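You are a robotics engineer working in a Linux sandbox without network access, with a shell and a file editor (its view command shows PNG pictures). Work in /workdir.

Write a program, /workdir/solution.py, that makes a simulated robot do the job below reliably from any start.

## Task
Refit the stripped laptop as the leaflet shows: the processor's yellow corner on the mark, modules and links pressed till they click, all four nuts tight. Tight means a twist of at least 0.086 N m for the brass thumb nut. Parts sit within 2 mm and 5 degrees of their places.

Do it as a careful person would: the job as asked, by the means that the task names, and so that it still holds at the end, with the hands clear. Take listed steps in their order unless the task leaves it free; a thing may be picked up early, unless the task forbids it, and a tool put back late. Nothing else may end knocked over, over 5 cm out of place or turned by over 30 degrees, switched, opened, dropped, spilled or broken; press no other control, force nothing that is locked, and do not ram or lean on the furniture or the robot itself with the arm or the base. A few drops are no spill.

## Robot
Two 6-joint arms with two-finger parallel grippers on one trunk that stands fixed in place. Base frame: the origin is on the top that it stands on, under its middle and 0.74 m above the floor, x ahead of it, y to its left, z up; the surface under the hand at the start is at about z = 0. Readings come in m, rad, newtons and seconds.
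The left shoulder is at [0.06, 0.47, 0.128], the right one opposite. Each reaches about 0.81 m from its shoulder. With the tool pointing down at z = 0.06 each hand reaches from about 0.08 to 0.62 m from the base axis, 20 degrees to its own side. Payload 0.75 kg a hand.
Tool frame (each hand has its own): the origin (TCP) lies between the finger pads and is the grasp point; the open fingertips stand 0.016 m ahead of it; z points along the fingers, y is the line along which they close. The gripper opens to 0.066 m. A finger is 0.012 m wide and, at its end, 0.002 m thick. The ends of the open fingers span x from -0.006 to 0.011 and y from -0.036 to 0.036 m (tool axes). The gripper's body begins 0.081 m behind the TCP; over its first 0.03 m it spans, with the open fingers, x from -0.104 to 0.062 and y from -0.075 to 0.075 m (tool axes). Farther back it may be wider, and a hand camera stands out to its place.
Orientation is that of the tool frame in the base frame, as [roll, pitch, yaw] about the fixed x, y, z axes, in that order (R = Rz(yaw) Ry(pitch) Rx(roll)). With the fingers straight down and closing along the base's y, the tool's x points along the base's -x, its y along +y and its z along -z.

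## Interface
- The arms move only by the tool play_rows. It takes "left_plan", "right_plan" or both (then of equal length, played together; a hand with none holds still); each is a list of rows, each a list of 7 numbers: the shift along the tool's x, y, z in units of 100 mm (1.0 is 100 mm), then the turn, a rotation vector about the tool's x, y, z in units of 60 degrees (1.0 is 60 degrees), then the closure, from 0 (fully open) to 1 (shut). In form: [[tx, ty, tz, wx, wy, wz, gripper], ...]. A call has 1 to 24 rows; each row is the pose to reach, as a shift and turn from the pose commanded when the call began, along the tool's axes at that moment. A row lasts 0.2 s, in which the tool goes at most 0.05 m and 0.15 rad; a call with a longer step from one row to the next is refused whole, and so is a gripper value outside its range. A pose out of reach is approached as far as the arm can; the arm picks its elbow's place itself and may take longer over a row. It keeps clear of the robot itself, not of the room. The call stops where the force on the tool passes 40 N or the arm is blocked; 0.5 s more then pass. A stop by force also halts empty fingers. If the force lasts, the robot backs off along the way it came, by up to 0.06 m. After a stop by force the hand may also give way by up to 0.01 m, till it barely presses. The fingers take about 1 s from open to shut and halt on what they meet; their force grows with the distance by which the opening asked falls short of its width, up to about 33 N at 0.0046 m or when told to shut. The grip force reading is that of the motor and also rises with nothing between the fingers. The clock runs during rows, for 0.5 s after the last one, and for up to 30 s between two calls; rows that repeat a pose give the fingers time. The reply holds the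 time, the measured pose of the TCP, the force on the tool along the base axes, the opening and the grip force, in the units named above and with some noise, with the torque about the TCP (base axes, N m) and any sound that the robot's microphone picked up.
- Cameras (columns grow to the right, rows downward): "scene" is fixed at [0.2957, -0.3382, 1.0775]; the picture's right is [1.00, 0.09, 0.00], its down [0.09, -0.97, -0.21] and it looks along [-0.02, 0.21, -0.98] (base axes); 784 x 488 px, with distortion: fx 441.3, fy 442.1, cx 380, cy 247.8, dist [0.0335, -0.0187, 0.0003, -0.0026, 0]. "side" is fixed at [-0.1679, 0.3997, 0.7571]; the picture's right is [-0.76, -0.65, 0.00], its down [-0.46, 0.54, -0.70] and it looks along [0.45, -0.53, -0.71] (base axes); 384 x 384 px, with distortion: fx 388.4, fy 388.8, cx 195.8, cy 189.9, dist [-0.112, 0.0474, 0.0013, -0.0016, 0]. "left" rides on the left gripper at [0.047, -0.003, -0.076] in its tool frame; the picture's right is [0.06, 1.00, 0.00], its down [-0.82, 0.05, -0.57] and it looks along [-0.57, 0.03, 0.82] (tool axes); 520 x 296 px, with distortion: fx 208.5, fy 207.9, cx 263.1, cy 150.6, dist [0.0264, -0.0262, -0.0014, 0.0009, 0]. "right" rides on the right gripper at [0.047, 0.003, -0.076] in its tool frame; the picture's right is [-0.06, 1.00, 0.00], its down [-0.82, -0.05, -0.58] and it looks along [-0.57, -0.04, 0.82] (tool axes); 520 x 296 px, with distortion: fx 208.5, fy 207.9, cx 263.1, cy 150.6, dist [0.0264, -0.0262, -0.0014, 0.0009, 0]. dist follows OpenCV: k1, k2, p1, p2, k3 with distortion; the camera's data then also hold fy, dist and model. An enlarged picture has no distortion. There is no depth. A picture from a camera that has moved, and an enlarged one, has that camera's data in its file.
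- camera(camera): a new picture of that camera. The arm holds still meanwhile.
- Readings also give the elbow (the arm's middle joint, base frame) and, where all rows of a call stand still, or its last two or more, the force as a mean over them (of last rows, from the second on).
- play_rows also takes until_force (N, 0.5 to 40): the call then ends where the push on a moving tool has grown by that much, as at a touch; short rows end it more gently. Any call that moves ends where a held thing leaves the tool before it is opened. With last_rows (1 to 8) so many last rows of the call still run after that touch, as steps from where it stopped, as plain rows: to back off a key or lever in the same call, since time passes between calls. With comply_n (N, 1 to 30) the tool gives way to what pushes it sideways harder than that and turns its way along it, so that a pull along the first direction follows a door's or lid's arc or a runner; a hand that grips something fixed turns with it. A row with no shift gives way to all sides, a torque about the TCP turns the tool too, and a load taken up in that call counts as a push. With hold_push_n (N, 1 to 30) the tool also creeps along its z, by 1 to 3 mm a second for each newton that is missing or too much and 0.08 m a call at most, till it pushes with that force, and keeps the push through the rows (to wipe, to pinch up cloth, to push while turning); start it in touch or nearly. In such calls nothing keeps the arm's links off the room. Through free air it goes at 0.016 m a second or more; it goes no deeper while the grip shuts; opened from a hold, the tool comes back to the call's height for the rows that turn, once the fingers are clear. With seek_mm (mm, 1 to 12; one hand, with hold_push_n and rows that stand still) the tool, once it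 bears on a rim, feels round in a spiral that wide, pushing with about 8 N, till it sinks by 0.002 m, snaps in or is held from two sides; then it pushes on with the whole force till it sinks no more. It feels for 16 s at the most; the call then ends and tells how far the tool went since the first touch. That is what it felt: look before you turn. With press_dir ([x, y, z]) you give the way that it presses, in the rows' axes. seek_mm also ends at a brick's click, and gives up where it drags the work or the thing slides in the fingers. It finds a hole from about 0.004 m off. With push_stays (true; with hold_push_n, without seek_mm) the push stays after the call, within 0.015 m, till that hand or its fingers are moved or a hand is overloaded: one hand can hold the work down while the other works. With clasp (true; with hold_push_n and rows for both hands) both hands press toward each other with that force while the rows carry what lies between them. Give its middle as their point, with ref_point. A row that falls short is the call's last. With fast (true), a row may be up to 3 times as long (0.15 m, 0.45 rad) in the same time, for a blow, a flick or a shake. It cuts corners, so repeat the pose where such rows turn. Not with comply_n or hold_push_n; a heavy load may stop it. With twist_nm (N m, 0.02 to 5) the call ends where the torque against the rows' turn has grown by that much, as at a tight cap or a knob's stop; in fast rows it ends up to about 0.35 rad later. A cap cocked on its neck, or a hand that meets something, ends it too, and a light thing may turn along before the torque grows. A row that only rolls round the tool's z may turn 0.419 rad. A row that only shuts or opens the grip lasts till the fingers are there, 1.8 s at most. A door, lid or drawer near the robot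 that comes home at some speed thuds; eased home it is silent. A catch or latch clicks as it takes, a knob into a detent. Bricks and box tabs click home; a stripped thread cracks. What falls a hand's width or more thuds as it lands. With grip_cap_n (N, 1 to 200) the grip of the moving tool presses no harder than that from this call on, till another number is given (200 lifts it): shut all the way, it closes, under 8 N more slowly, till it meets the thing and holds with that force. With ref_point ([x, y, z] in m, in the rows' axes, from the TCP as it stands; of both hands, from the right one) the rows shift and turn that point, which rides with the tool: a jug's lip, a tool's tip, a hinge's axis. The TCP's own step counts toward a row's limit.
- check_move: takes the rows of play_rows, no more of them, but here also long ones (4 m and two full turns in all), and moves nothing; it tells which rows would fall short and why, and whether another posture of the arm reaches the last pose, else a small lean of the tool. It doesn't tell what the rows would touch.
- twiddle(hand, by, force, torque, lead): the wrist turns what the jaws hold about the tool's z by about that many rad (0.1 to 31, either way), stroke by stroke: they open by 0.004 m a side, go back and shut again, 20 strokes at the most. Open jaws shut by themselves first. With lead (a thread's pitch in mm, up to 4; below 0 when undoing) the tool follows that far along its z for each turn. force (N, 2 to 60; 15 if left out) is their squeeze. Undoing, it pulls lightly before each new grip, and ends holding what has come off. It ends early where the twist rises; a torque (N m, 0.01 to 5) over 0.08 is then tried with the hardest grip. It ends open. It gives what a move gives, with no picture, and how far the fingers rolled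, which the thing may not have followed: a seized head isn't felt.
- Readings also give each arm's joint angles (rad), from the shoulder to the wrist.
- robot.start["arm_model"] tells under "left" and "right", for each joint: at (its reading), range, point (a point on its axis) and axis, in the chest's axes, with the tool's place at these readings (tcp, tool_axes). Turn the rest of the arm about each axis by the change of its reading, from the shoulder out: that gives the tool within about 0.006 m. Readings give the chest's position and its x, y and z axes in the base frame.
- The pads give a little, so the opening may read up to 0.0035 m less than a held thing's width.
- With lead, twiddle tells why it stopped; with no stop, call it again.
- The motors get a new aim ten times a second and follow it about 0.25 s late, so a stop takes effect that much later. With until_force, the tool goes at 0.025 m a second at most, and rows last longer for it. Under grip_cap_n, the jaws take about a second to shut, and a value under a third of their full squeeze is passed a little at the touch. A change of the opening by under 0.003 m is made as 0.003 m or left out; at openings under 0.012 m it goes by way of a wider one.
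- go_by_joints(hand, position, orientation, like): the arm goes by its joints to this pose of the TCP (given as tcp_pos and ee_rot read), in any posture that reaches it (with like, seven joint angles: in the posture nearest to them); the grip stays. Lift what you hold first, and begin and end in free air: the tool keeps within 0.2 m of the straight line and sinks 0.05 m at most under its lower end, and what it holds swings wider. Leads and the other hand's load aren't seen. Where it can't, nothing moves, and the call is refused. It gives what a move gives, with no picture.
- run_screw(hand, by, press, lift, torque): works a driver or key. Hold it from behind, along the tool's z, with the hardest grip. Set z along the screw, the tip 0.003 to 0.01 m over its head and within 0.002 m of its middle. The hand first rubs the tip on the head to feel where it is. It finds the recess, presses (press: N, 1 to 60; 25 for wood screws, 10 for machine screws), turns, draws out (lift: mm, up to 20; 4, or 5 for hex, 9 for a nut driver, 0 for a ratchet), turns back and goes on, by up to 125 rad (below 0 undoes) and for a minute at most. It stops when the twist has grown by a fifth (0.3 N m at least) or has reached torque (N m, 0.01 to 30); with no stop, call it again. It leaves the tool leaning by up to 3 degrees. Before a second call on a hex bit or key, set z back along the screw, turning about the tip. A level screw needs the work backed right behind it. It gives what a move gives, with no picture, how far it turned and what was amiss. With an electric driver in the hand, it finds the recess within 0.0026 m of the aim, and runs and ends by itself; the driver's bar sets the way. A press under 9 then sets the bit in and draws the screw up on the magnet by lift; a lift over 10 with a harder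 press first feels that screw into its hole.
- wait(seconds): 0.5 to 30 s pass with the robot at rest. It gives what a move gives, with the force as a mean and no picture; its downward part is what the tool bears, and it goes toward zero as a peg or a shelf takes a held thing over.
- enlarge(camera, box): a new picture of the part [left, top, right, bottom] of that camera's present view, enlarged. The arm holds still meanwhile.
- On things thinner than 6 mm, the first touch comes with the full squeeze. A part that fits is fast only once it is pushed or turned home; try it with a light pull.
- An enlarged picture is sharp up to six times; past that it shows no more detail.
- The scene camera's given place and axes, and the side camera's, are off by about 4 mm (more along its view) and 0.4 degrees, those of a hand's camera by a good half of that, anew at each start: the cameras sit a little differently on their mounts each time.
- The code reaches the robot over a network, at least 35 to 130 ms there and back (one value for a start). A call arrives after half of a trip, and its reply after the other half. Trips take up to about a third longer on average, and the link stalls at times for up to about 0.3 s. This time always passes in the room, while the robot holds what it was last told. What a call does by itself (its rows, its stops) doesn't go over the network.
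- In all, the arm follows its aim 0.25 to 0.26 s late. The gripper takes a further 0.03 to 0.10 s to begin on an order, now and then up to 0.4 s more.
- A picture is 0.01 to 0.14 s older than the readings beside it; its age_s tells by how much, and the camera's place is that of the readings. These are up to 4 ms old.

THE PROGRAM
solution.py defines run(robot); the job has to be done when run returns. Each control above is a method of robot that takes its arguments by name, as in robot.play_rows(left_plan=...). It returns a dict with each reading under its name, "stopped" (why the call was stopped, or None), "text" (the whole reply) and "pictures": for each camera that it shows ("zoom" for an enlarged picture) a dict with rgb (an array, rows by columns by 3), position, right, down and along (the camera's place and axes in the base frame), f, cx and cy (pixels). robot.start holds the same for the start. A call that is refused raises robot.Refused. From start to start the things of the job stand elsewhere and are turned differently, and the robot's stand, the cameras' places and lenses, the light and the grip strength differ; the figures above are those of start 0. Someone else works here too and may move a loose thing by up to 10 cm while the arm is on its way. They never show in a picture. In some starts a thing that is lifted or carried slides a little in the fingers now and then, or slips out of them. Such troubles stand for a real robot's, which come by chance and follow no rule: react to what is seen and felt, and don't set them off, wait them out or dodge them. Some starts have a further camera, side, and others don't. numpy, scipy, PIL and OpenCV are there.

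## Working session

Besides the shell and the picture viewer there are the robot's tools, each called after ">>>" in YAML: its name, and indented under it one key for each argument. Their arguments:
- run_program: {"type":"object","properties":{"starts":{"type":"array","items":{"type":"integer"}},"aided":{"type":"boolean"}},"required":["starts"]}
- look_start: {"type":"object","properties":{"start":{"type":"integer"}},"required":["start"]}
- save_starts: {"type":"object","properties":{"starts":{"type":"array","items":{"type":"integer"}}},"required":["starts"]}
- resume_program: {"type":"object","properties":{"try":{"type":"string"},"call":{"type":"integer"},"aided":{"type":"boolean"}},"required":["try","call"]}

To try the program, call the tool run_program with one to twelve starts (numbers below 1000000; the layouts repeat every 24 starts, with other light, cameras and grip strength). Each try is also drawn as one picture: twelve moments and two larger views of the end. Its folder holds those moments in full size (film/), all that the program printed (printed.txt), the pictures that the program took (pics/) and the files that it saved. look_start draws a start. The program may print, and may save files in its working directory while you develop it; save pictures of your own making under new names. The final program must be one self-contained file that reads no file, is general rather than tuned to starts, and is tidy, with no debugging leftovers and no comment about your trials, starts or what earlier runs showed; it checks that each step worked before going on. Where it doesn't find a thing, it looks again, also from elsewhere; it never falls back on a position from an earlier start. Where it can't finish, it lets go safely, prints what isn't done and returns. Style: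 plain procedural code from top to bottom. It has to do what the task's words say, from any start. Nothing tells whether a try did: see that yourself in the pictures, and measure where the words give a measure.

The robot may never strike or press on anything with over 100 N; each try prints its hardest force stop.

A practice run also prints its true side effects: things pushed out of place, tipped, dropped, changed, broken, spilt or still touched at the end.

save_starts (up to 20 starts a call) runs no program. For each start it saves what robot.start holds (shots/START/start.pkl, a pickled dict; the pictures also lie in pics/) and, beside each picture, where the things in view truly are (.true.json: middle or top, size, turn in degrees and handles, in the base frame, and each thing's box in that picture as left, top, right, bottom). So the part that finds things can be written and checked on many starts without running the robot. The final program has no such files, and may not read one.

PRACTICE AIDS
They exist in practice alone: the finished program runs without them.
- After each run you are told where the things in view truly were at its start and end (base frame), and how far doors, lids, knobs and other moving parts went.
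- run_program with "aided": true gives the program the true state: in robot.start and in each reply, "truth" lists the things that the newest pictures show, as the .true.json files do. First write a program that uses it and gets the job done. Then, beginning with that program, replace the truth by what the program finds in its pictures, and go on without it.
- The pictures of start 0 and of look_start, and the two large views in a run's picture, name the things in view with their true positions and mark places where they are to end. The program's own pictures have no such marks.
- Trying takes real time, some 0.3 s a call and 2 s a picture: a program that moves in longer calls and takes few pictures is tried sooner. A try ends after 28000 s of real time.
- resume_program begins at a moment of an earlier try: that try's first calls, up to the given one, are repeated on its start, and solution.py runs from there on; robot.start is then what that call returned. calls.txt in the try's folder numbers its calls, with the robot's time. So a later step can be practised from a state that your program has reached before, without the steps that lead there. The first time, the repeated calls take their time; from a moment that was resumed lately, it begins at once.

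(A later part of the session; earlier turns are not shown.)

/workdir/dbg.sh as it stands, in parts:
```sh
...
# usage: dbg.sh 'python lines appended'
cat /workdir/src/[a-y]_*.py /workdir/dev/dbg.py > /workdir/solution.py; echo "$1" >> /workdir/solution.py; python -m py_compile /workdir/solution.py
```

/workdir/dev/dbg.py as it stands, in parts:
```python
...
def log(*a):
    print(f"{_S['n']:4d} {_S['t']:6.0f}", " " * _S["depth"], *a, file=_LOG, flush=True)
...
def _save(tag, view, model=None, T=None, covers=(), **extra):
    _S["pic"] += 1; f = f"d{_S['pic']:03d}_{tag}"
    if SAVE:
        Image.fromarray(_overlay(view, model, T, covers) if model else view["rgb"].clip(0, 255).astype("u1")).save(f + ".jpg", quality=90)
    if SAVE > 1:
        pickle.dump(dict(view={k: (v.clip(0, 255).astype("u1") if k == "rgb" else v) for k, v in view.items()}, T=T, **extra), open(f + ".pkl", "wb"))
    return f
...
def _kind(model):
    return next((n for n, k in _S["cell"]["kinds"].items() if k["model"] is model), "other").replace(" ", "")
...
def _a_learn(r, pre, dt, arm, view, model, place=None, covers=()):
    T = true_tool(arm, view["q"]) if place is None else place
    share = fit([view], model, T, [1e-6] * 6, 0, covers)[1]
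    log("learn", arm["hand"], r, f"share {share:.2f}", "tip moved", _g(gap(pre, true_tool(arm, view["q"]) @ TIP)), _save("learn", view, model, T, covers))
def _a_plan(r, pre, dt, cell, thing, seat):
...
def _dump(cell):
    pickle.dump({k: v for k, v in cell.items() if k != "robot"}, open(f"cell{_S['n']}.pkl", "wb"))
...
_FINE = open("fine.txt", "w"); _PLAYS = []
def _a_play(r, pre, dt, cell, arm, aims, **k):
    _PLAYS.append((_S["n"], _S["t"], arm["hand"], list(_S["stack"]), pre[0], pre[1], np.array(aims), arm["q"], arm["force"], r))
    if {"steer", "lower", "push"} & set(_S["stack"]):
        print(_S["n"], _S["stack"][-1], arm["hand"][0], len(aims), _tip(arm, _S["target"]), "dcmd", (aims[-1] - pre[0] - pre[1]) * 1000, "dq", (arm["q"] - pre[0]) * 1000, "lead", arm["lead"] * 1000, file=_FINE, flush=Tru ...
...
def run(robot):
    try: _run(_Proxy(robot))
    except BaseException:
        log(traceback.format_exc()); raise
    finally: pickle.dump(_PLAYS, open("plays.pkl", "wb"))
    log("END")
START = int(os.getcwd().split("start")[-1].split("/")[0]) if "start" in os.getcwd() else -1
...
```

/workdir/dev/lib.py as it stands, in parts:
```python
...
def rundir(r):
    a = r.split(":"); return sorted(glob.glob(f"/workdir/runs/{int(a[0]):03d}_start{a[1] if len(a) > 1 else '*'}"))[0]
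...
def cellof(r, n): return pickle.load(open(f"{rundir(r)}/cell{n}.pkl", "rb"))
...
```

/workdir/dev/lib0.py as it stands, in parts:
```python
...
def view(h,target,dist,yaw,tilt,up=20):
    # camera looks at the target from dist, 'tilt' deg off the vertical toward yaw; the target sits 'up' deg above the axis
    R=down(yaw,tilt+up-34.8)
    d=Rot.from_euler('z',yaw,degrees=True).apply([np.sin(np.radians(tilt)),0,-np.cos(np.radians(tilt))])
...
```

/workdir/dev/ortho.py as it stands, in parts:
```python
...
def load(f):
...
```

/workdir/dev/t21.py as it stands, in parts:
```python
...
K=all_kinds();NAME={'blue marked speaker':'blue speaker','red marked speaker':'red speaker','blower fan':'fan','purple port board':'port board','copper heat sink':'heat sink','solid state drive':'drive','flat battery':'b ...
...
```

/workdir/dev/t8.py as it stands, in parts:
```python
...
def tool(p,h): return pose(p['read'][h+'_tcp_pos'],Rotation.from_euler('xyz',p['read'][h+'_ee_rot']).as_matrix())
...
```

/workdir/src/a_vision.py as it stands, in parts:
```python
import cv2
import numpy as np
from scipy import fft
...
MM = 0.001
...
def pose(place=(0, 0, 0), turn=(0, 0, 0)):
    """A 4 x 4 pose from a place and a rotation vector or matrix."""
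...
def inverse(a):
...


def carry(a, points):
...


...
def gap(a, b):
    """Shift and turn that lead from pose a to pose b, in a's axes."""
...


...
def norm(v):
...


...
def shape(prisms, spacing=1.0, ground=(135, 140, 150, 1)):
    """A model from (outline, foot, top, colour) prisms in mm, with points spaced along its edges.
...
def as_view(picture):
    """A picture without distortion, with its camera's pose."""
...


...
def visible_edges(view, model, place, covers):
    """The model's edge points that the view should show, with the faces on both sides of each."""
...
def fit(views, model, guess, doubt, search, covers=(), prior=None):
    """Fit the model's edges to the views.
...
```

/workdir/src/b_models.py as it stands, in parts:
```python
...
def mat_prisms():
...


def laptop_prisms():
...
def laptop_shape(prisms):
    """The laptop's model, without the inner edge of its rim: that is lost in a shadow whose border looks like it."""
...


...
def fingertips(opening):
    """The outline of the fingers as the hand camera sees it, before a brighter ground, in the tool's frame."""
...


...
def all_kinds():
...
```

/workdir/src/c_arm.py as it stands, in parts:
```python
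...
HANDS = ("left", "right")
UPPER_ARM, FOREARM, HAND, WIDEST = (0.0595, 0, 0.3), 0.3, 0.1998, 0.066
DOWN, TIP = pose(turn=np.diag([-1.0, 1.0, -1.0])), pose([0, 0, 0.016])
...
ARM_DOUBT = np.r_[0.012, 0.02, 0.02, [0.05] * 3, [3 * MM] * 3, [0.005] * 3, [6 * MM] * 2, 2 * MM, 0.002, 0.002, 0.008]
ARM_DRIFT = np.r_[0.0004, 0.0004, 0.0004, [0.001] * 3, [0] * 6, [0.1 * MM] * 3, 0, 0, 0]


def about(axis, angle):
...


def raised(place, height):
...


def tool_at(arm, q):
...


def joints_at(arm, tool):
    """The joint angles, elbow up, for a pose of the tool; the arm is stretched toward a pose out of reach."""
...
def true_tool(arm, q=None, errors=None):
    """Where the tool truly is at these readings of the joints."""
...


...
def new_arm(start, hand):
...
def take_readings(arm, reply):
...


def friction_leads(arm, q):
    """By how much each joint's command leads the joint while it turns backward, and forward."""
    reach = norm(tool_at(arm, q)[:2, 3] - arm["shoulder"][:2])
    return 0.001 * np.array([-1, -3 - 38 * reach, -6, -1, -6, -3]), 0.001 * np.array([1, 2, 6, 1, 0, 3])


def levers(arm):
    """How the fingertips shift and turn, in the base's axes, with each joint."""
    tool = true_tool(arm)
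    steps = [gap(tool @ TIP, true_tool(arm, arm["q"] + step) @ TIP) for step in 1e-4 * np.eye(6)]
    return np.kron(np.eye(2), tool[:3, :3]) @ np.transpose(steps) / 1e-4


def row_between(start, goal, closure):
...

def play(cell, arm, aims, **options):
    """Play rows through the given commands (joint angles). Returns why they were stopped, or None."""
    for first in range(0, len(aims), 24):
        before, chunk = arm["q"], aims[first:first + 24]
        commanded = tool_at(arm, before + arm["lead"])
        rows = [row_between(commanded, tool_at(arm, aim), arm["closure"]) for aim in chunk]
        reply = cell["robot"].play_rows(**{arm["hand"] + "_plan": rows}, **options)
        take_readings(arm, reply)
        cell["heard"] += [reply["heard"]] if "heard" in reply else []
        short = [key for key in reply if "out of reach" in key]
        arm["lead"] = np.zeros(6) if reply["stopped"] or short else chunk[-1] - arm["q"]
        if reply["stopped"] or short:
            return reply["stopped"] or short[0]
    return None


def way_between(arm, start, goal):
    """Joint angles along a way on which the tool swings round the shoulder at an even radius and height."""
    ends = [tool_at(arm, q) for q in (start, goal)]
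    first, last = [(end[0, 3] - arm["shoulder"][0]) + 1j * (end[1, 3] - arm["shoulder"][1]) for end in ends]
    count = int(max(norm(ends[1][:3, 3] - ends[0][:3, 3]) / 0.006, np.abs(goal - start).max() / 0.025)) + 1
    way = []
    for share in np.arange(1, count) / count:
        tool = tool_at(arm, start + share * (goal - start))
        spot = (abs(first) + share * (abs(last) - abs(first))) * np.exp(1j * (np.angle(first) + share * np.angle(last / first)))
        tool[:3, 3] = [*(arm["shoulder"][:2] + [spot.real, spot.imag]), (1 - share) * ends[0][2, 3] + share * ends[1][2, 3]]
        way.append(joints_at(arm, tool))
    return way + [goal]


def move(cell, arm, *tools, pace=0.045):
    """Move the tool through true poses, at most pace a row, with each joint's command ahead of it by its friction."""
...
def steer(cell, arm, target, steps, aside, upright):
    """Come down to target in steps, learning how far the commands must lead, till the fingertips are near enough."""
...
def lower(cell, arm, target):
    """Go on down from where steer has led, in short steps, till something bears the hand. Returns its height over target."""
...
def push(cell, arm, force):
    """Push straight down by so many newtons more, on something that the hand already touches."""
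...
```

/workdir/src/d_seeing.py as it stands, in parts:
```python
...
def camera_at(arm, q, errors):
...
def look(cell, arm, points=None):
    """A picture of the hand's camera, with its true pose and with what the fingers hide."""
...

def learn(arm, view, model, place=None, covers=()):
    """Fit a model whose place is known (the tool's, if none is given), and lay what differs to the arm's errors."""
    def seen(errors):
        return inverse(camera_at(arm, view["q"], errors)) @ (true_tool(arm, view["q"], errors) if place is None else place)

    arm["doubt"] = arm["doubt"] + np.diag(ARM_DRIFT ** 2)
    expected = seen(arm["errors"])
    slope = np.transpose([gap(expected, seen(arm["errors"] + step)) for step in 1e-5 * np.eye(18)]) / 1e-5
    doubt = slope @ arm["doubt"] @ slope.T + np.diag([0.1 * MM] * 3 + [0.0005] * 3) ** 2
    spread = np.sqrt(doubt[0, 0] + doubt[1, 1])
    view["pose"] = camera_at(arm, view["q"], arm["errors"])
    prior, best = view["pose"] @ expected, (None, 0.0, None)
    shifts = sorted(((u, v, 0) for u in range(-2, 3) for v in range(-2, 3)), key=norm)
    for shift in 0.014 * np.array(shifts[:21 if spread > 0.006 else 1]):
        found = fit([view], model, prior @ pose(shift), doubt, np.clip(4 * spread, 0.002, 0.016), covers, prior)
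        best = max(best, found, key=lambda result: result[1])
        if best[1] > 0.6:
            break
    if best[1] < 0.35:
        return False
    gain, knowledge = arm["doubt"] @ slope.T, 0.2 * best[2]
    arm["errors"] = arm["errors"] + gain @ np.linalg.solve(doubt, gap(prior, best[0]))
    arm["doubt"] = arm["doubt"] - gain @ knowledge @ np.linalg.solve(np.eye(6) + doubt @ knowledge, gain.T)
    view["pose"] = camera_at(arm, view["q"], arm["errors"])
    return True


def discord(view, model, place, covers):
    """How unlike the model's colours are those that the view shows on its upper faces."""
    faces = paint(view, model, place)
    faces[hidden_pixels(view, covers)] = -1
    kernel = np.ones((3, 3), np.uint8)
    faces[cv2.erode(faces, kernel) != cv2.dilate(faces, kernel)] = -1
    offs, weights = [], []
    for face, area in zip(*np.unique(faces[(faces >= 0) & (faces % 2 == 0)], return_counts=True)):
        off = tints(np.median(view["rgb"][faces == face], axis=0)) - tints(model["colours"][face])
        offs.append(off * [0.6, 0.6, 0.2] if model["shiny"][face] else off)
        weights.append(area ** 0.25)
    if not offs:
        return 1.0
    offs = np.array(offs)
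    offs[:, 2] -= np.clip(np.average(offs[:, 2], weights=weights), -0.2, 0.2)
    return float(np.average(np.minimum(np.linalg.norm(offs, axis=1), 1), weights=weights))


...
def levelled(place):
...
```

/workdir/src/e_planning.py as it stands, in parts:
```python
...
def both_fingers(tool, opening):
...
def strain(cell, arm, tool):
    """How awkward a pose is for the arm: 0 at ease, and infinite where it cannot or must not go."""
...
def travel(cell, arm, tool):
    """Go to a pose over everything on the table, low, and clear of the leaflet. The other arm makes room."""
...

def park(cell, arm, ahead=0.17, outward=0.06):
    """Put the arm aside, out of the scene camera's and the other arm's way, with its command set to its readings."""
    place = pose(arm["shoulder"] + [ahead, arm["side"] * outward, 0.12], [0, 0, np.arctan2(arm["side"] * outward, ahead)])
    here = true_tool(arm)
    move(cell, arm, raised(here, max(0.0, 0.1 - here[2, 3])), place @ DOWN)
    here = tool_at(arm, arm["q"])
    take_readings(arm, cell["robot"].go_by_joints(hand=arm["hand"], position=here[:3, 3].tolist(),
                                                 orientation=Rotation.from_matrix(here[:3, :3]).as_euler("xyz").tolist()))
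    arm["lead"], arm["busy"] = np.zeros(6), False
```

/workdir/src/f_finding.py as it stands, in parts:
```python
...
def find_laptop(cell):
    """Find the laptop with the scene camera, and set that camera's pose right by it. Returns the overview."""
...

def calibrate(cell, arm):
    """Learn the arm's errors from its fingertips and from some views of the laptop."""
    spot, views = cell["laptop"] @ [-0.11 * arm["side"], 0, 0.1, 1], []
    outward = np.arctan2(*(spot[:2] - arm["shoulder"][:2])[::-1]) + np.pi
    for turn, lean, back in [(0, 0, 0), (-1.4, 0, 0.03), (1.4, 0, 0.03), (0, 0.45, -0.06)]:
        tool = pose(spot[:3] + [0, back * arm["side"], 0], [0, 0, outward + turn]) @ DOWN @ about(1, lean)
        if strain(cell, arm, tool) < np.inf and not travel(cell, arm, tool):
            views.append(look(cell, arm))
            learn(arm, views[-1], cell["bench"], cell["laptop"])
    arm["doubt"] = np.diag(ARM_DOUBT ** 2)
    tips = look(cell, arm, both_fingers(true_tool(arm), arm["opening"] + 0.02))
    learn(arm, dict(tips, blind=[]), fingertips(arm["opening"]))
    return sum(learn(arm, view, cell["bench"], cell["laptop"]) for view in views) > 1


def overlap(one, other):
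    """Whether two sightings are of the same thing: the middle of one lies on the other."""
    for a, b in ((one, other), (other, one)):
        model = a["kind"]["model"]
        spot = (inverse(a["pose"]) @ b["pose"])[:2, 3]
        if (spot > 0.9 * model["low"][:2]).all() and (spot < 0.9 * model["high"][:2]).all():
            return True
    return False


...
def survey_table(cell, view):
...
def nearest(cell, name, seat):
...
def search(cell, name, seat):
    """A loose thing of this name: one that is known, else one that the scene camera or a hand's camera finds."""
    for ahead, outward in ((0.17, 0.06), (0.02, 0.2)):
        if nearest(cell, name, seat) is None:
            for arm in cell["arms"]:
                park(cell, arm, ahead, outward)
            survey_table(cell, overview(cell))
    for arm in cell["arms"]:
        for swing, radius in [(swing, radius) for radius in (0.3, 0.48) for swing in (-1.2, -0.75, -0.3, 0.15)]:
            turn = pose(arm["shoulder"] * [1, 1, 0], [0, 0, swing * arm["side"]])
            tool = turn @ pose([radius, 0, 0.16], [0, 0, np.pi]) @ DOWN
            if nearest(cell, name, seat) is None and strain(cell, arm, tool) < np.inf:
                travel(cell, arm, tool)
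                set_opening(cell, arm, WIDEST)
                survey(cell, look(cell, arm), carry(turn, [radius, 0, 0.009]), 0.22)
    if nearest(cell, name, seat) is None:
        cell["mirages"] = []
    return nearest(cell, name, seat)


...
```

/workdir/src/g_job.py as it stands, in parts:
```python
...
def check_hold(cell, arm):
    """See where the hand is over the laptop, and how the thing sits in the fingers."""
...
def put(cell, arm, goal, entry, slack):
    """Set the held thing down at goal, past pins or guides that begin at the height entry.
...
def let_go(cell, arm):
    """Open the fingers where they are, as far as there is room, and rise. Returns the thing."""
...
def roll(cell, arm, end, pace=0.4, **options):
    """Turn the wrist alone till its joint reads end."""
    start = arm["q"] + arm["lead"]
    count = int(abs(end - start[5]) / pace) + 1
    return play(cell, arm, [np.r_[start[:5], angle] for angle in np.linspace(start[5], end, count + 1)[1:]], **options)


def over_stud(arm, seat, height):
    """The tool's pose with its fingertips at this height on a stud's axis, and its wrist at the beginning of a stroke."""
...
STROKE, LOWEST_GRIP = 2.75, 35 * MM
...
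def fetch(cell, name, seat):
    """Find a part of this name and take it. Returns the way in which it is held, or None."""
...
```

```bash
cd /workdir; python - <<'E'
p="src/d_seeing.py"; s=open(p).read()
a=s.index("def learn("); b=s.index("def discord(")
s=s[:a]+'''def learn(arm, view, model, place=None, covers=()):
    """Fit a model whose place is known (the tool's, if none is given), and lay what differs to the arm's errors.

    A fit well off the expected place counts only where it is clearly better: then the laptop has been nudged."""
    def seen(errors):
        return inverse(camera_at(arm, view["q"], errors)) @ (true_tool(arm, view["q"], errors) if place is None else place)

    def attempt(guess, search, nudge):
        unsure = arm["doubt"] + np.diag(ARM_DRIFT ** 2 + (nudge * NUDGE) ** 2)
        doubt = slope @ unsure @ slope.T + lever @ np.diag(VIEW_DOUBT ** 2) @ lever.T
        found, share, knowledge = fit([view], model, guess, doubt, search, covers, prior)
        return found, share - 0.07 * bool(nudge), 0.2 * knowledge, unsure, doubt

    expected = seen(arm["errors"])
    slope = np.transpose([gap(expected, seen(arm["errors"] + step)) for step in 1e-5 * np.eye(18)]) / 1e-5
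    view["pose"] = camera_at(arm, view["q"], arm["errors"])
    prior = view["pose"] @ expected
    tip = inverse(prior) @ true_tool(arm, view["q"]) @ TIP
    lever = np.transpose([gap(np.eye(4), tip @ pose(step[:3], step[3:]) @ inverse(tip)) for step in 1e-5 * np.eye(6)]) / 1e-5
    spread = np.sqrt(np.trace((slope @ arm["doubt"] @ slope.T)[:2, :2]))
    best = attempt(prior, np.clip(4 * spread, 0.002, 0.016), 0)
    for shift in sorted(((u, v, 0) for u in range(-2, 3) for v in range(-2, 3)), key=norm)[:21]:
        if best[1] < 0.5:
            best = max(best, attempt(prior @ pose(0.014 * np.array(shift)), 0.012, 3), key=by_score)
    sideways = [(2.7 * MM, 0, 0), (-2.7 * MM, 0, 0), (0, 2.7 * MM, 0), (0, -2.7 * MM, 0)]
    best = max([best] + [attempt(best[0] @ pose(shift), 0.002, 1) for shift in sideways], key=by_score)
    found, share, knowledge, unsure, doubt = best
    if share < 0.4:
        return False
    gain = unsure @ slope.T
    arm["errors"] = arm["errors"] + gain @ np.linalg.solve(doubt, gap(prior, found))
    unsure = unsure - gain @ knowledge @ np.linalg.solve(np.eye(6) + doubt @ knowledge, gain.T)
    arm["doubt"] = (unsure + unsure.T) / 2
    view["pose"] = camera_at(arm, view["q"], arm["errors"])
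    return True


'''+s[b:]
open(p,"w").write(s)
p="src/c_arm.py"; s=open(p).read()
s=s.replace('''ARM_DRIFT = np.r_[0.0004, 0.0004, 0.0004, [0.001] * 3, [0] * 6, [0.1 * MM] * 3, 0, 0, 0]
''','''ARM_DRIFT = np.r_[[0.0003] * 3, [0.0006] * 3, [0] * 6, 0.25 * MM, 0.25 * MM, 0.1 * MM, 0, 0, 0.0005]
NUDGE = np.r_[[0] * 12, 7 * MM, 7 * MM, 0, 0, 0, 0.02]
VIEW_DOUBT = np.r_[0.12 * MM, 0.12 * MM, 0.35 * MM, 0.003, 0.003, 0.001]
''')
open(p,"w").write(s)
E
cat > dev/t37.py <<'E'
# replay the learn sequence with the present code
exec(open("/workdir/dev/lib.py").read())
V=pickle.load(open("/tmp/views.pkl","rb")); K=all_kinds(); F={(x["run"],x["pic"]):x for x in pickle.load(open("/tmp/fits.pkl","rb"))}
for key in sorted({(x["run"],x["hand"]) for x in V}):
    X=[x for x in V if (x["run"],x["hand"])==key][:12]; arm=dict(X[0]["arm"],errors=np.zeros(18),doubt=np.diag(ARM_DOUBT**2)); out=[]
    for x in X:
        v=dict(x["view"],rgb=x["view"]["rgb"].astype(np.float32)); t0=time.time()
        if x["tips"]:
            arm["doubt"]=np.diag(ARM_DOUBT**2); learn(arm,v,fingertips(0.066)); continue
        f=F[x["run"],x["pic"]]; miss_=lambda: gap(f["at"],inverse(x["L"])@camera_at(arm,v["q"],arm["errors"])@inverse(f["seen"])@f["at"])
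        before=miss_(); ok=learn(arm,v,laptop_shape(laptop_prisms()+x["added"]),x["L"],[(K[n]["model"],T) for n,T in x["covers"]])
        out.append(f"{x['pic']}:{'' if ok else 'FAIL'}{before[:3]/MM}>{miss_()[:3]/MM}")
    print(key," ".join(out[2:]),f"{time.time()-t0:.1f}s")
E
python dev/t37.py
```

```text
('22:14', 'left') 5:[-0.2 -0.1  0.6]>[-0. -0.  0.] 6:[ 0.4 -0.   0.2]>[0. 0. 0.] 14:[2.2 2.  0.3]>[ 0.1 -0.  -0. ] 16:[-0.3  0.1  0. ]>[-0.1  0.   0. ] 18:[-0.1 -0.2 -0. ]>[-0. -0. -0.] 24:[-0.2 -0.5  0.2]>[-0.2 -0.1  0.1] 0.7s
('22:14', 'right') 10:[-1.  -0.  -0.3]>[0.  0.1 0.6] 11:[1.5 1.  0.8]>[0.1 0.  0.2] 0.7s
('22:2', 'left') 5:[-1.   1.2 -2.3]>[-0.  0. -0.] 6:[ 1.7 -2.8 -0.1]>[ 0.1  0.  -0. ] 14:[-1.  -0.1  0.6]>[-0.  -0.   0.4] 16:[ 0.1 -0.1  0.4]>[ 0.  -0.   0.2] 28:[-0.4  3.4 -0.3]>[-0.  0.  0.] 30:[-0.2 -0.1 -0.3]>[-0.  -0.  -0.1] 0.6s
('22:2', 'right') 10:[-0.5 -2.1 -1.1]>[0.2 0.1 0.7] 11:[1.5 3.9 0.6]>[-0.  -0.1  0.2] 21:[ 0.5 -3.4  0.4]>[ 0.  -0.2  0.4] 23:[ 0.  -0.  -0.4]>[ 0.   0.  -0.2] 35:[-3.1  1.1  2.8]>[-0.1  0.2  0.8] 37:[-0.1  0.3  0.5]>[-0.   0.   0.3] 0.6s
('22:3', 'left') 5:[-0.5  1.6  1.3]>[ 0. -0.  0.] 6:[ 1.  -3.3 -0.3]>[ 0.1 -0.4 -0.1] 16:[0.5 0.9 0.7]>[0.  0.  0.3] 18:[ 0.   0.2 -0. ]>[-0.   0.  -0.2] 0.7s
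('22:3', 'right') 10:[-0.1 -1.8  3.7]>[0.3 0.2 0.6] 11:[1.1 3.7 0.8]>[0.  0.3 0.2] 23:[-0.1  0.2 -0. ]>[-0.  -0.1 -0. ] 25:[ 0.1 -0.1  0.3]>[ 0.  -0.   0.2] 27:[-0.1  0.1  0.1]>[-0.  0.  0.] 29:[-0.2 -0.1 -0.1]>[-0.  -0.  -0.1] 31:[ 0.3 -0.3  0.6]>[0.  0.  0.3] 33:[-0.1  0.5 -0.4]>[ 0.   0.  -0.3] 38:[ 0.2  2.4 -2.2]>[ 0.4  2.4 -2.2] 0.7s
('22:5', 'left') 5:[-0.5  1.8 -0.1]>[ 0. -0.  0.] 6:[ 0.5 -3.8 -0. ]>[0.1 0.1 0.1] 14:[ 0.2  4.1 -0.2]>[ 0.1 -0.1 -0. ] 16:[ 0.3  0.  -0.4]>[ 0.  -0.  -0.3] 28:[ 1.3 -0.1  0.8]>[0.  0.  0.2] 30:[0.2 0.1 0. ]>[0. 0. 0.] 0.7s
('22:5', 'right') 10:[-1.1 -2.  -2.3]>[0.1 0.2 0.6] 11:[2.8 3.4 0.5]>[-0.  -0.   0.2] 21:[-3.2  0.4  0.5]>[0.1 0.  0.2] 23:[0.1 0.  0.1]>[ 0.  0. -0.] 0.8s
```

```bash
cd /workdir; cat > dev/t38.py <<'E'
exec(open("/workdir/dev/lib.py").read())
import itertools
c=cellof("22:3",33); B=laptop_shape(laptop_prisms()); V=pickle.load(open("/tmp/views.pkl","rb"))
def info(arm,L,tool,view0):
    q=joints_at(arm,tool); v=dict(view0,pose=camera_at(arm,q,arm["errors"])); 
    idx,spot,out,inner,outer=visible_edges(v,B,L,())
    if len(idx)<500: return None
    seen_from=inverse(v["pose"])@L; pts=B["points"][idx]; seen=carry(seen_from,pts)
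    pull=np.c_[out,-np.einsum("mi,mi->m",out,seen[:,:2])/seen[:,2]]*v["f"]/seen[:,2:]; pull=pull@seen_from[:3,:3]; J=np.c_[pull,np.cross(pts,pull)]
    K=0.2*J.T@J*0.5/0.64*300/len(idx)
    f=lambda e: inverse(camera_at(arm,q,e))@L; e0=f(arm["errors"]); H=np.transpose([gap(e0,f(arm["errors"]+s)) for s in 1e-5*np.eye(18)])/1e-5
    tip=inverse(L)@tool@TIP; lever=np.transpose([gap(np.eye(4),tip@pose(s[:3],s[3:])@inverse(tip)) for s in 1e-5*np.eye(6)])/1e-5
    return H.T@np.linalg.inv(np.linalg.inv(K)+lever@np.diag(VIEW_DOUBT**2)@lever.T)@H
cands=list(itertools.product((40,100,150),(-60,0,60),(0.10,),(-2.3,-1.5,-0.75,0,0.75,1.5,2.3),(-0.35,0,0.4)))
def tool_of(arm,L,cd):
    u,v,z,turn,lean=cd; spot=L@[-u*MM*arm["side"],v*MM,z,1]
    return pose(spot[:3],[0,0,np.arctan2(*(spot[:2]-arm["shoulder"][:2])[::-1])+np.pi+turn*arm["side"]])@DOWN@about(1,lean)
cases=[]
for h,dy in ((0,-0.1),(0,0),(1,0.05),(1,-0.1)):
    arm=dict(c["arms"][h],errors=np.zeros(18)); L=pose([0.305,-0.041+dy,0],[0,0,-np.pi/2]); cell=dict(c,laptop=L)
    view0=[x for x in V if x["hand"]==HANDS[h] and not x["tips"]][0]["view"]
    I={cd:info(arm,L,tool_of(arm,L,cd),view0) for cd in cands if strain(cell,arm,tool_of(arm,L,cd))<2.0}
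    I={k:v for k,v in I.items() if v is not None}
    W=[]
    for u in (0,120,250,350):
        for v in (-150,-60,60,170):
            for turn in (-2,-0.7,0.7,2):
                T=tool_of(arm,L,(u,v,0.04,turn,0))
                if strain(cell,arm,T)<np.inf:
                    q=joints_at(arm,T); f=lambda e:(true_tool(arm,q,e)@TIP)[:3,3]; W.append(np.transpose([f(s)-f(0*s) for s in 1e-5*np.eye(18)])/1e-5)
    P0=np.diag(ARM_DOUBT**-2.); P0[6:9,6:9]+=np.eye(3)/(0.7*MM)**2
    cases.append((I,np.array(W),P0)); print(HANDS[h],dy,len(I))
def score(sel):
    return [np.sqrt(np.einsum("nij,jk,nik->i",W,np.linalg.inv(P0+sum(I.get(cd,0) for cd in sel)),W)/len(W))/MM for I,W,P0 in cases]
sel=[]
for k in range(7):
    best=min((cd for cd in cands if cd not in sel),key=lambda cd:np.square(score(sel+[cd])).sum()); sel.append(best); print(best,[best in I for I,_,_ in cases],*score(sel))
E
time python dev/t38.py
```

```text
left -0.1 75
left 0 151
right 0.05 156
right -0.1 161
(150, 0, 0.1, 1.5, 0) [True, True, True, True] [1.9 1.9 1.1] [1.9 1.8 1.3] [2.  1.9 1.4] [2.1 2.3 1.7]
(100, -60, 0.1, 1.5, 0) [True, True, True, True] [1.2 1.7 1. ] [1.2 1.3 1.1] [1.3 1.3 1.1] [1.3 1.3 1.2]
(150, 60, 0.1, -1.5, 0.4) [True, True, True, True] [0.9 1.2 1. ] [0.9 0.9 1. ] [0.9 0.9 1. ] [0.9 0.9 1. ]
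(40, -60, 0.1, -0.75, 0.4) [True, True, True, True] [0.7 0.7 0.9] [0.6 0.6 0.9] [0.6 0.5 0.9] [0.6 0.6 0.9]
(150, 60, 0.1, -2.3, -0.35) [True, True, True, True] [0.5 0.6 0.8] [0.5 0.5 0.8] [0.5 0.5 0.8] [0.5 0.5 0.7]
(150, -60, 0.1, -0.75, 0.4) [True, True, True, True] [0.4 0.4 0.7] [0.4 0.4 0.7] [0.5 0.4 0.7] [0.4 0.4 0.7]
(40, 60, 0.1, -1.5, -0.35) [False, True, True, True] [0.4 0.4 0.7] [0.4 0.3 0.6] [0.4 0.3 0.6] [0.4 0.4 0.6]
real	0m20.590s
user	0m20.438s
sys	0m0.341s
```

```bash
cd /workdir; cat > dev/t39.py <<'E'
exec(open("/workdir/dev/lib.py").read())
from scipy.optimize import least_squares
segs=[]
for R in sys.argv[1:]:
    D=rundir(R); P=pickle.load(open(D+"/plays.pkl","rb")); c=pickle.load(open(glob.glob(D+"/cell*.pkl")[0],"rb"))
    for arm in c["arms"]:
        cur=[]
        for n,t,h,st,q0,lead,aims,q,F,r in P:
            if h!=arm["hand"]: continue
            if r or "park" in st:
                if len(cur)>12: segs.append((R,arm,cur))
                cur=[]; continue
            if st and st[-1] in("move","steer") and abs(F[2])<4 and tool_at(arm,q)[2,3]>0.02:
                prev=aims[-2] if len(aims)>1 else q0+lead
                d=np.where(abs(aims[-1]-prev)>0.002,np.sign(aims[-1]-prev),0)*(abs(q-q0)>0.004)
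                cur.append((aims[-1],q,d,len(aims)>1))
        if len(cur)>12: segs.append((R,arm,cur))
segs=[s for k,s in enumerate(segs) if sum(t[0]==s[0] and t[1] is s[1] for t in segs[:k])<3]
print(len(segs),[len(s[2]) for s in segs])
def feats(arm,q):
    T=tool_at(arm,q); r=norm(T[:2,3]-arm["shoulder"][:2]); w=T[:3,3]-HAND*T[:3,2]; rw=norm(w[:2]-arm["shoulder"][:2])
    return np.array([0,rw,0.3*np.sin(q[1]+q[2]),0,r-rw,0])
data=[]
for k,(R,arm,cur) in enumerate(segs):
    for aim,q,d,multi in cur:
        T=tool_at(arm,aim); J=np.transpose([joints_at(arm,pose(s[:3],s[3:])@T)-joints_at(arm,T) for s in 1e-5*np.eye(6)])/1e-5
        data.append((k,aim-q,J,d,feats(arm,q),multi))
k=np.array([x[0] for x in data]); lead=np.array([x[1] for x in data]); J=np.array([x[2] for x in data]); d=np.array([x[3] for x in data]); f=np.array([x[4] for x in data]); multi=np.array([x[5] for x in data])
def res(p,show=False):
    a,b,cc,e=p[:24].reshape(4,6); H=p[24:].reshape(-1,6)
    r=(lead+np.einsum("nij,nj->ni",J,H[k]*0.001))*1000-(a+b*f+d*(cc+e*abs(f)))
    if show: return r
    return np.r_[(r*(d!=0)/2).ravel(),H.ravel()/np.tile([1.5,1.5,1.5,3,3,3],len(H)),b/100,e/100]
r=least_squares(res,np.zeros(24+6*len(segs)),loss="soft_l1"); print(r.x[:24].reshape(4,6)); print(r.x[24:].reshape(-1,6).std(0))
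R_=res(r.x,True)
for m in (True,False): print("multi",m,[f"{R_[(d[:,j]!=0)&(multi==m),j].std():.1f} {(R_*d)[(d[:,j]!=0)&(multi==m),j].mean():.1f}" for j in range(6)])
for kk,(R,arm,cur) in enumerate(segs): print(R,arm["hand"],np.array([(R_*d)[(d[:,j]!=0)&(k==kk),j].mean() for j in range(6)]),r.x[24+6*kk:30+6*kk])
E
python dev/t39.py 22:2 22:3 22:5 22:14 2>&1 | grep -v Warn | head -40
```

```text
  for kk,(R,arm,cur) in enumerate(segs): print(R,arm["hand"],np.array([(R_*d)[(d[:,j]!=0)&(k==kk),j].mean() for j in range(6)]),r.x[24+6*kk:30+6*kk])
  ret = ret.dtype.type(ret / rcount)
17 [17, 16, 16, 16, 16, 16, 412, 602, 17, 16, 15, 188, 111, 76, 65, 107, 559]
[[  0.3   0.8  -3.6   0.7   5.3   0. ]
 [  0.  -44.  -39.3   0.  -42.4  -0. ]
 [  2.3  -0.6   2.9   3.1   4.1   2.3]
 [  0.   32.9  20.2  -0.   15.4  -0. ]]
[0.6 1.5 1.3 1.8 1.9 2.6]
multi True ['2.7 -0.1', '3.7 0.1', '5.8 0.2', '4.1 0.3', '5.7 0.6', '4.5 0.8']
multi False ['10.9 1.8', '3.5 -0.3', '5.5 -0.4', '4.9 0.3', '5.8 -0.3', '4.5 -0.4']
22:2 left [ 5.4  0.1 -1.6 -0.2  0.5  2.3] [ 0.7 -0.4  0.4  0.  -2.8 -1. ]
22:2 left [-0.  -0.3  0.1  0.  -1.   2.3] [ 0.1 -1.6  1.7 -1.2 -1.2 -0.6]
22:2 right [ 0.4  0.5 -0.5 -0.6  0.1 -0.4] [ 1.4  1.4  1.6  1.2 -1.7  0.7]
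22:2 right [-2.2  0.3 -1.1  nan -0.1 -3.2] [ 0.7 -3.8  0.4 -1.1 -4.8  8.2]
22:3 left [ 0.8 -1.2  0.9 -0.2  0.1  3.7] [ 1.6  0.9  0.8  0.  -1.3 -1.1]
22:3 left [-0.1 -1.2 -1.3  nan  1.3  1.1] [ 0.8 -0.3  1.4 -0.4 -1.7 -2.3]
22:3 right [ 0.  -0.  -0.7  0.5 -0.3  0.7] [ 0.9 -0.3  1.3  0.2 -2.6  1.1]
22:3 right [-0.3 -0.1  0.9 -0.1 -0.4 -0.5] [-0.1 -3.4 -1.2 -5.2 -6.1  1.6]
22:5 left [ 0.5  0.1 -1.7  0.3 -1.1  2.8] [ 1.4 -1.4  2.4 -2.4 -1.2  0.5]
22:5 left [-0.4 -0.8 -1.9 -1.1 -0.6  1.7] [ 1.7 -0.2  0.2  1.9 -3.6 -1.2]
22:5 right [-0.6 -0.1  1.9 -0.7  0.4 -3.4] [0.7 2.3 2.9 3.1 1.1 1.9]
22:5 right [-0.1  0.1 -0.6 -1.2  0.3 -1.1] [ 0.8  0.6  1.3 -0.3 -2.4  0.5]
22:5 right [-1.2 -0.1  0.3 -0.7 -0.3  0. ] [ 1.2  0.9  1.7  0.7 -2.  -0.9]
22:14 left [-0.3 -0.3 -0.7 -0.5  0.2  1.3] [-0.7  0.2 -0.2  1.4 -1.2 -2.8]
22:14 right [13.7  0.  -0.1  2.  -0.6  0.2] [ 1.   1.2  1.4  0.6  0.7 -0.5]
22:14 right [-1.8  1.2  0.6 -0.   0.5  0.1] [ 0.1 -0.3  2.4  1.7  0.4  2.7]
22:14 right [ 0.3 -0.2 -0.1  0.7  0.5  0.1] [ 1.3 -0.5  5.1 -0.8 -4.8  4.3]
```

```bash
cd /workdir; python - <<'E'
exec(open("/workdir/dev/lib.py").read())
for R in ("22:2","22:14"):
    P=pickle.load(open(rundir(R)+"/plays.pkl","rb")); last={}; k=0
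    for n,t,h,st,q0,lead,aims,q,F,r in P:
        if h in last and "park" in last[h][0] and k<7: print(R,n,h,"lead before",(last[h][2]-last[h][1])*1000,"moved by sync",(q0-last[h][1])*1000); k+=1
        last[h]=(st,q,aims[-1])
E
grep -n -i "go_by_joints" runs/022_start2/log.txt | head -2 | cut -c1-600
```

```text
22:2 15 left lead before [-9.9 -8.1  2.2 12.7  8.9 -5.1] moved by sync [ 1.7 -1.1  2.7  0.   1.4  1.7]
22:2 26 right lead before [ 33.3  -4.8  -7.2 -17.9  12.6  28. ] moved by sync [-0.   0.1  1.3 -0.1  0.6 -0. ]
22:2 38 left lead before [  7.7 -14.8  -2.8  -4.3   5.7  -2.2] moved by sync [ 0.8 -1.7  1.1 -0.1  1.6 -1.2]
22:2 78 right lead before [ -9.1  -1.4 -17.2   2.2   3.5 -11.4] moved by sync [-2.3  0.1 -0.3 -0.1  2.1 -2.4]
22:2 118 left lead before [ 1.  -8.  -9.5  0.4  7.2 -5.4] moved by sync [-0.3  0.8  0.5 -0.   0.7 -0.3]
22:2 156 right lead before [ -5.4  -7.8 -19.9   3.   10.2   2.9] moved by sync [ 1.5 -0.1 -0.1 -1.   3.4  3.2]
22:2 191 left lead before [  7.6 -11.9  -1.1  -4.    9.1   4.8] moved by sync [ 0.7 -0.3  2.9 -0.   0.4  0.7]
22:14 14 left lead before [-3.3 -6.3  0.1  6.7  7.3 -3.2] moved by sync [ 1.1 -0.8  2.5  0.   0.3  1.1]
22:14 25 right lead before [ 1.   3.6  0.2 -3.6  7.3  0.3] moved by sync [-0.2 -0.8  1.5  0.   0.3 -0.2]
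22:14 36 left lead before [  6.5 -10.2   0.4  -1.9   4.4   1.2] moved by sync [ 1.4 -0.8  0.8 -1.  -0.1 -0.7]
22:14 293 right lead before [-10.2 -10.1 -16.8   0.3   8.6 -13.1] moved by sync [-0.1 -1.   0.3 -0.   0.8 -2.1]
22:14 522 left lead before [17.2 -7.8 -4.9 -0.4 10.9 16.3] moved by sync [-0.2 -0.3  0.8  0.9  1.5 -0.2]
22:14 535 right lead before [  5.    2.4 -23.3  -6.5   9.9  11.4] moved by sync [ 0.2 -1.4 -0.1 -0.   1.5  2.2]
22:14 721 left lead before [ -1.1  -3.1 -14.4  -0.7   3.   -1.8] moved by sync [ 0.   0.  -0.4 -0.   0.3 -0. ]
206:    take_readings(arm, cell["robot"].go_by_joints(hand=arm["hand"], position=here[:3, 3].tolist(),
```

```bash
cd /workdir; sed -i 's/if h!=arm\["hand"\]: continue/if h!=arm["hand"] or n>LIM.get(R,9999): continue/; s/^segs=\[\]/segs=[]; LIM={"22:2":190,"22:3":330,"22:5":146,"22:14":125}/; s/np.tile(\[1.5,1.5,1.5,3,3,3\]/np.tile([.4,.4,.4,.8,.8,.8]/; s/^segs=\[s for.*$//' dev/t39.py; python dev/t39.py 22:2 22:3 22:5 22:14 2>/dev/null | head -8
```

```text
10 [17, 16, 16, 16, 16, 150, 17, 16, 15, 45]
[[  1.1   2.2  -0.9  -0.6   1.2   1.1]
 [ -0.  -47.  -26.8   0.  -69.3  -0. ]
 [  2.6   0.4  12.8   3.    4.2   3.2]
 [ -0.   29.2 -20.4   0.   11.2  -0. ]]
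[0.3 0.6 0.5 0.9 0.4 0.5]
multi True ['3.3 -0.2', '2.6 0.4', '3.9 0.4', '2.9 0.4', '3.5 0.2', '5.0 0.7']
multi False ['2.8 -0.8', '2.7 -0.5', '3.6 -0.4', '2.4 -0.4', '3.7 -0.1', '3.4 -0.6']
```

```bash
cd /workdir; python - <<'E'
p="src/c_arm.py"; s=open(p).read()
a=s.index("def friction_leads("); b=s.index("def levers(")
s=s[:a]+'''def friction_leads(arm, q):
    """By how much each joint's command leads the joint while it turns backward, and forward."""
    tool = tool_at(arm, q)
    wrist, tip = [norm(carry(tool, [0, 0, -back])[:2] - arm["shoulder"][:2]) for back in (HAND, 0)]
    sag = np.array([0, 2 - 47 * wrist, -8.5, 0, 1 - 69 * (tip - wrist), 0])
    friction = np.array([2.6, 29 * wrist, 7, 3, 4, 3])
    return 0.001 * (sag - friction), 0.001 * (sag + friction)


'''+s[b:]
a=s.index("def play("); b=s.index("def way_between(")
s=s[:a]+'''def play(cell, arm, aims, longest_turn=0.146, **options):
    """Play rows through the given commands (joint angles). Returns why they were stopped, or None."""
    way = [arm["q"] + arm["lead"]]
    for aim in aims:
        step = gap(tool_at(arm, way[-1]), tool_at(arm, aim))
        rows = max(norm(step[:3]) / 0.048, norm(step[3:]) / longest_turn)
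        way += list(np.linspace(way[-1], aim, int(1.4 * rows) + 2 if rows > 1 else 2)[1:])
    for first in range(1, len(way), 24):
        chunk, commanded = way[first:first + 24], tool_at(arm, way[first - 1])
        rows = [row_between(commanded, tool_at(arm, aim), arm["closure"]) for aim in chunk]
        reply = cell["robot"].play_rows(**{arm["hand"] + "_plan": rows}, **options)
        take_readings(arm, reply)
        cell["heard"] += [reply["heard"]] if "heard" in reply else []
        short = [key for key in reply if "out of reach" in key]
        arm["lead"] = np.zeros(6) if reply["stopped"] or short else chunk[-1] - arm["q"]
        if reply["stopped"] or short:
            return reply["stopped"] or short[0]
    return None


'''+s[b:]
open(p,"w").write(s)

p="src/e_planning.py"; s=open(p).read()
a=s.index("def park(")
s=s[:a]+'''def park(cell, arm, outward=0.06):
    """Put the arm aside, out of the scene camera's and the other arm's way, with its command set to its readings."""
    place = pose(arm["shoulder"] + [0.17, arm["side"] * outward, 0.12], [0, 0, np.arctan2(arm["side"] * outward, 0.17)])
    here = true_tool(arm)
    move(cell, arm, raised(here, max(0.0, 0.1 - here[2, 3])), place @ DOWN)
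    arm["busy"] = outward < 0
    here = tool_at(arm, arm["q"])
    with suppress(cell["robot"].Refused):
        take_readings(arm, cell["robot"].go_by_joints(hand=arm["hand"], position=here[:3, 3].tolist(),
                                                     orientation=Rotation.from_matrix(here[:3, :3]).as_euler("xyz").tolist()))
        arm["lead"] = np.zeros(6)
'''
open(p,"w").write(s)

p="src/a_vision.py"; s=open(p).read()
s=s.replace("import cv2\n","from contextlib import suppress\n\nimport cv2\n",1)
open(p,"w").write(s)

p="src/f_finding.py"; s=open(p).read()
a=s.index("def calibrate("); b=s.index("def overlap(")
s=s[:a]+'''def calibrate(cell, arm):
    """Learn the arm's errors from its fingertips and from views of the laptop in unlike postures."""
    views = []
    for u, v, turn, lean in [(150, 0, 1.5, 0), (100, -60, 1.5, 0), (40, -60, -0.75, 0.4), (150, -60, -0.75, 0.4),
                             (150, 60, -1.5, 0.4), (150, 60, -2.3, -0.35)]:
        spot = carry(cell["laptop"], [-u * MM * arm["side"], v * MM, 0.1])
        inward = np.arctan2(*(arm["shoulder"] - spot)[1::-1])
        tool = pose(spot, [0, 0, inward + turn * arm["side"]]) @ DOWN @ about(1, lean)
        if strain(cell, arm, tool) < np.inf and not travel(cell, arm, tool):
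            if not views:
                tips = dict(look(cell, arm, both_fingers(true_tool(arm), arm["opening"] + 0.02)), blind=[])
                learn(arm, tips, fingertips(arm["opening"]))
            views.append(look(cell, arm))
            learn(arm, views[-1], cell["bench"], cell["laptop"])
    if len(views) < 3:
        return False
    arm["doubt"] = np.diag(ARM_DOUBT ** 2)
    learn(arm, tips, fingertips(arm["opening"]))
    return sum(learn(arm, view, cell["bench"], cell["laptop"]) for view in views) > 2


'''+s[b:]
s=s.replace('''    for ahead, outward in ((0.17, 0.06), (0.02, 0.2)):
        if nearest(cell, name, seat) is None:
            for arm in cell["arms"]:
                park(cell, arm, ahead, outward)''','''    for outward in (0.06, -0.17):
        if nearest(cell, name, seat) is None:
            for arm in cell["arms"]:
                park(cell, arm, outward)''')
open(p,"w").write(s)

p="dev/dbg.py"; s=open(p).read()
s=s.replace('''_save("learn", view, model, T, covers))''','''_save("learn", view, model, T, covers, cov=[(_kind(m), t) for m, t in covers], nprisms=len(_S["cell"]["prisms"]), errors=arm["errors"], hand=arm["hand"]))''')
s=s.replace('''        log(traceback.format_exc()); raise''','''        log(traceback.format_exc()); print("CRASH")''')
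open(p,"w").write(s)
E
cat > dev/x1.py <<'E'
def nutpos(cell,arm,seat):
    return (inverse(seat)@true_tool(arm)@inverse(arm["hold"]))[:3,3]/MM
def rep(tag,cell,arm,seat):
    log("EXP",tag,"nut",nutpos(cell,arm,seat),"F",arm["force"],"tw",arm["twist"],"lead",arm["lead"]*1000,f"q6 {arm['q'][5]:.2f} open {arm['opening']/MM:.1f}")
def _run(robot):
    cell = {"robot": robot, "arms": [new_arm(robot.start, hand) for hand in HANDS], "kinds": all_kinds(),
            "scene": as_view(robot.start["pictures"]["scene"]), "mat": shape(mat_prisms(), 50), "prisms": laptop_prisms(),
            "bench": laptop_shape(laptop_prisms()), "loose": [], "fitted": [], "mirages": [], "rests": [], "heard": []}
    for arm in cell["arms"]: park(cell, arm)
    survey_table(cell, find_laptop(cell))
    for arm in cell["arms"]: calibrate(cell, arm)
    seat = cell["laptop"] @ pose(np.array(cell["kinds"]["nut"]["seats"][2 if START%2 else 3]) * MM)
    for _ in range(6):
        way = fetch(cell, "nut", seat)
        if way and way["final"]: break
        if way:
            put(cell, way["arm"], way["goal"], 0, 0.006)
            thing = let_go(cell, way["arm"]); cell["loose"].append({"kind": cell["kinds"]["nut"], "pose": levelled(thing["pose"])})
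    arm = way["arm"]; _dump(cell); log("DUMP")
    def goal(off): return pose(seat[:3, 3]+seat[:3,:3]@np.r_[off,0]*MM, levelled(pose(turn=(over_stud(arm, seat, 0) @ inverse(arm["hold"]))[:3, :3]))[:3,:3])
    def land(off):
        travel(cell, arm, raised(goal(off) @ arm["hold"], 0.014)); check_hold(cell, arm)
        tool = goal(off) @ arm["hold"]
        steer(cell, arm, raised(tool, 3.5 * MM), 4, 0.6 * MM, 2 * MM); rep(f"above {off}",cell,arm,seat)
        lower(cell, arm, tool); rep("landed",cell,arm,seat)
    if START in (14,7):
        for off in [(0,0),(1,0),(0,1),(-1,0),(0,-1),(2,0),(0,2),(-2,0),(0,-2),(3,0),(0,3),(0,0)]:
            land(off); push(cell,arm,4); rep("pushed",cell,arm,seat)
    elif START in (3,12):
        for off in [(0,0),(2,0),(0,2),(-2,0),(0,-3),(1,1)]:
            land(off)
            r=cell["robot"].play_rows(**{arm["hand"]+"_plan":[[0,0,0,0,0,0,1]]*3},hold_push_n=8,seek_mm=5); take_readings(arm,r); log("EXP",r["text"][:900].replace("\n"," | "))
            arm["lead"]=np.zeros(6); rep("sought",cell,arm,seat)
            move(cell,arm,raised(true_tool(arm),0.03),pace=0.008); rep("lifted",cell,arm,seat)
            here = tool_at(arm, arm["q"]); take_readings(arm, cell["robot"].go_by_joints(hand=arm["hand"], position=here[:3, 3].tolist(), orientation=Rotation.from_matrix(here[:3, :3]).as_euler("xyz").tolist())); arm["lead"]=np.zeros(6)
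    else:
        for off in [(0,0),(1,0),(0,2),(0,0)]:
            land(off)
            for e in np.linspace(-STROKE,STROKE,7)[1:]:
                roll(cell,arm,e); rep("rolled",cell,arm,seat)
            base=arm["q"]+arm["lead"]
            for k in range(6):
                push(cell,arm,-3); rep("pull",cell,arm,seat)
                if nutpos(cell,arm,seat)[2]>3: break
            else:
                play(cell,arm,[base]*2); rep("back",cell,arm,seat)
                for e in np.linspace(STROKE,-STROKE,4)[1:]:
                    roll(cell,arm,e); rep("undone",cell,arm,seat)
            move(cell,arm,raised(true_tool(arm),0.02),pace=0.004); rep("lifted",cell,arm,seat)
E
python - <<'E'
p="/workdir/src/g_job.py"; s=open(p).read()
s=s.replace("np.linspace(start[5], end, count + 1)[1:]], **options)","np.linspace(start[5], end, count + 1)[1:]], 0.41, **options)")
open(p,"w").write(s)
p="/workdir/dev/dbg.py"; s=open(p).read()
s=s.replace("def _a_play(r, pre, dt, cell, arm, aims, **k):","def _a_play(r, pre, dt, cell, arm, aims, *a, **k):")
open(p,"w").write(s)
E
./dbg.sh "$(cat dev/x1.py)"
```

```text
(no output)
```

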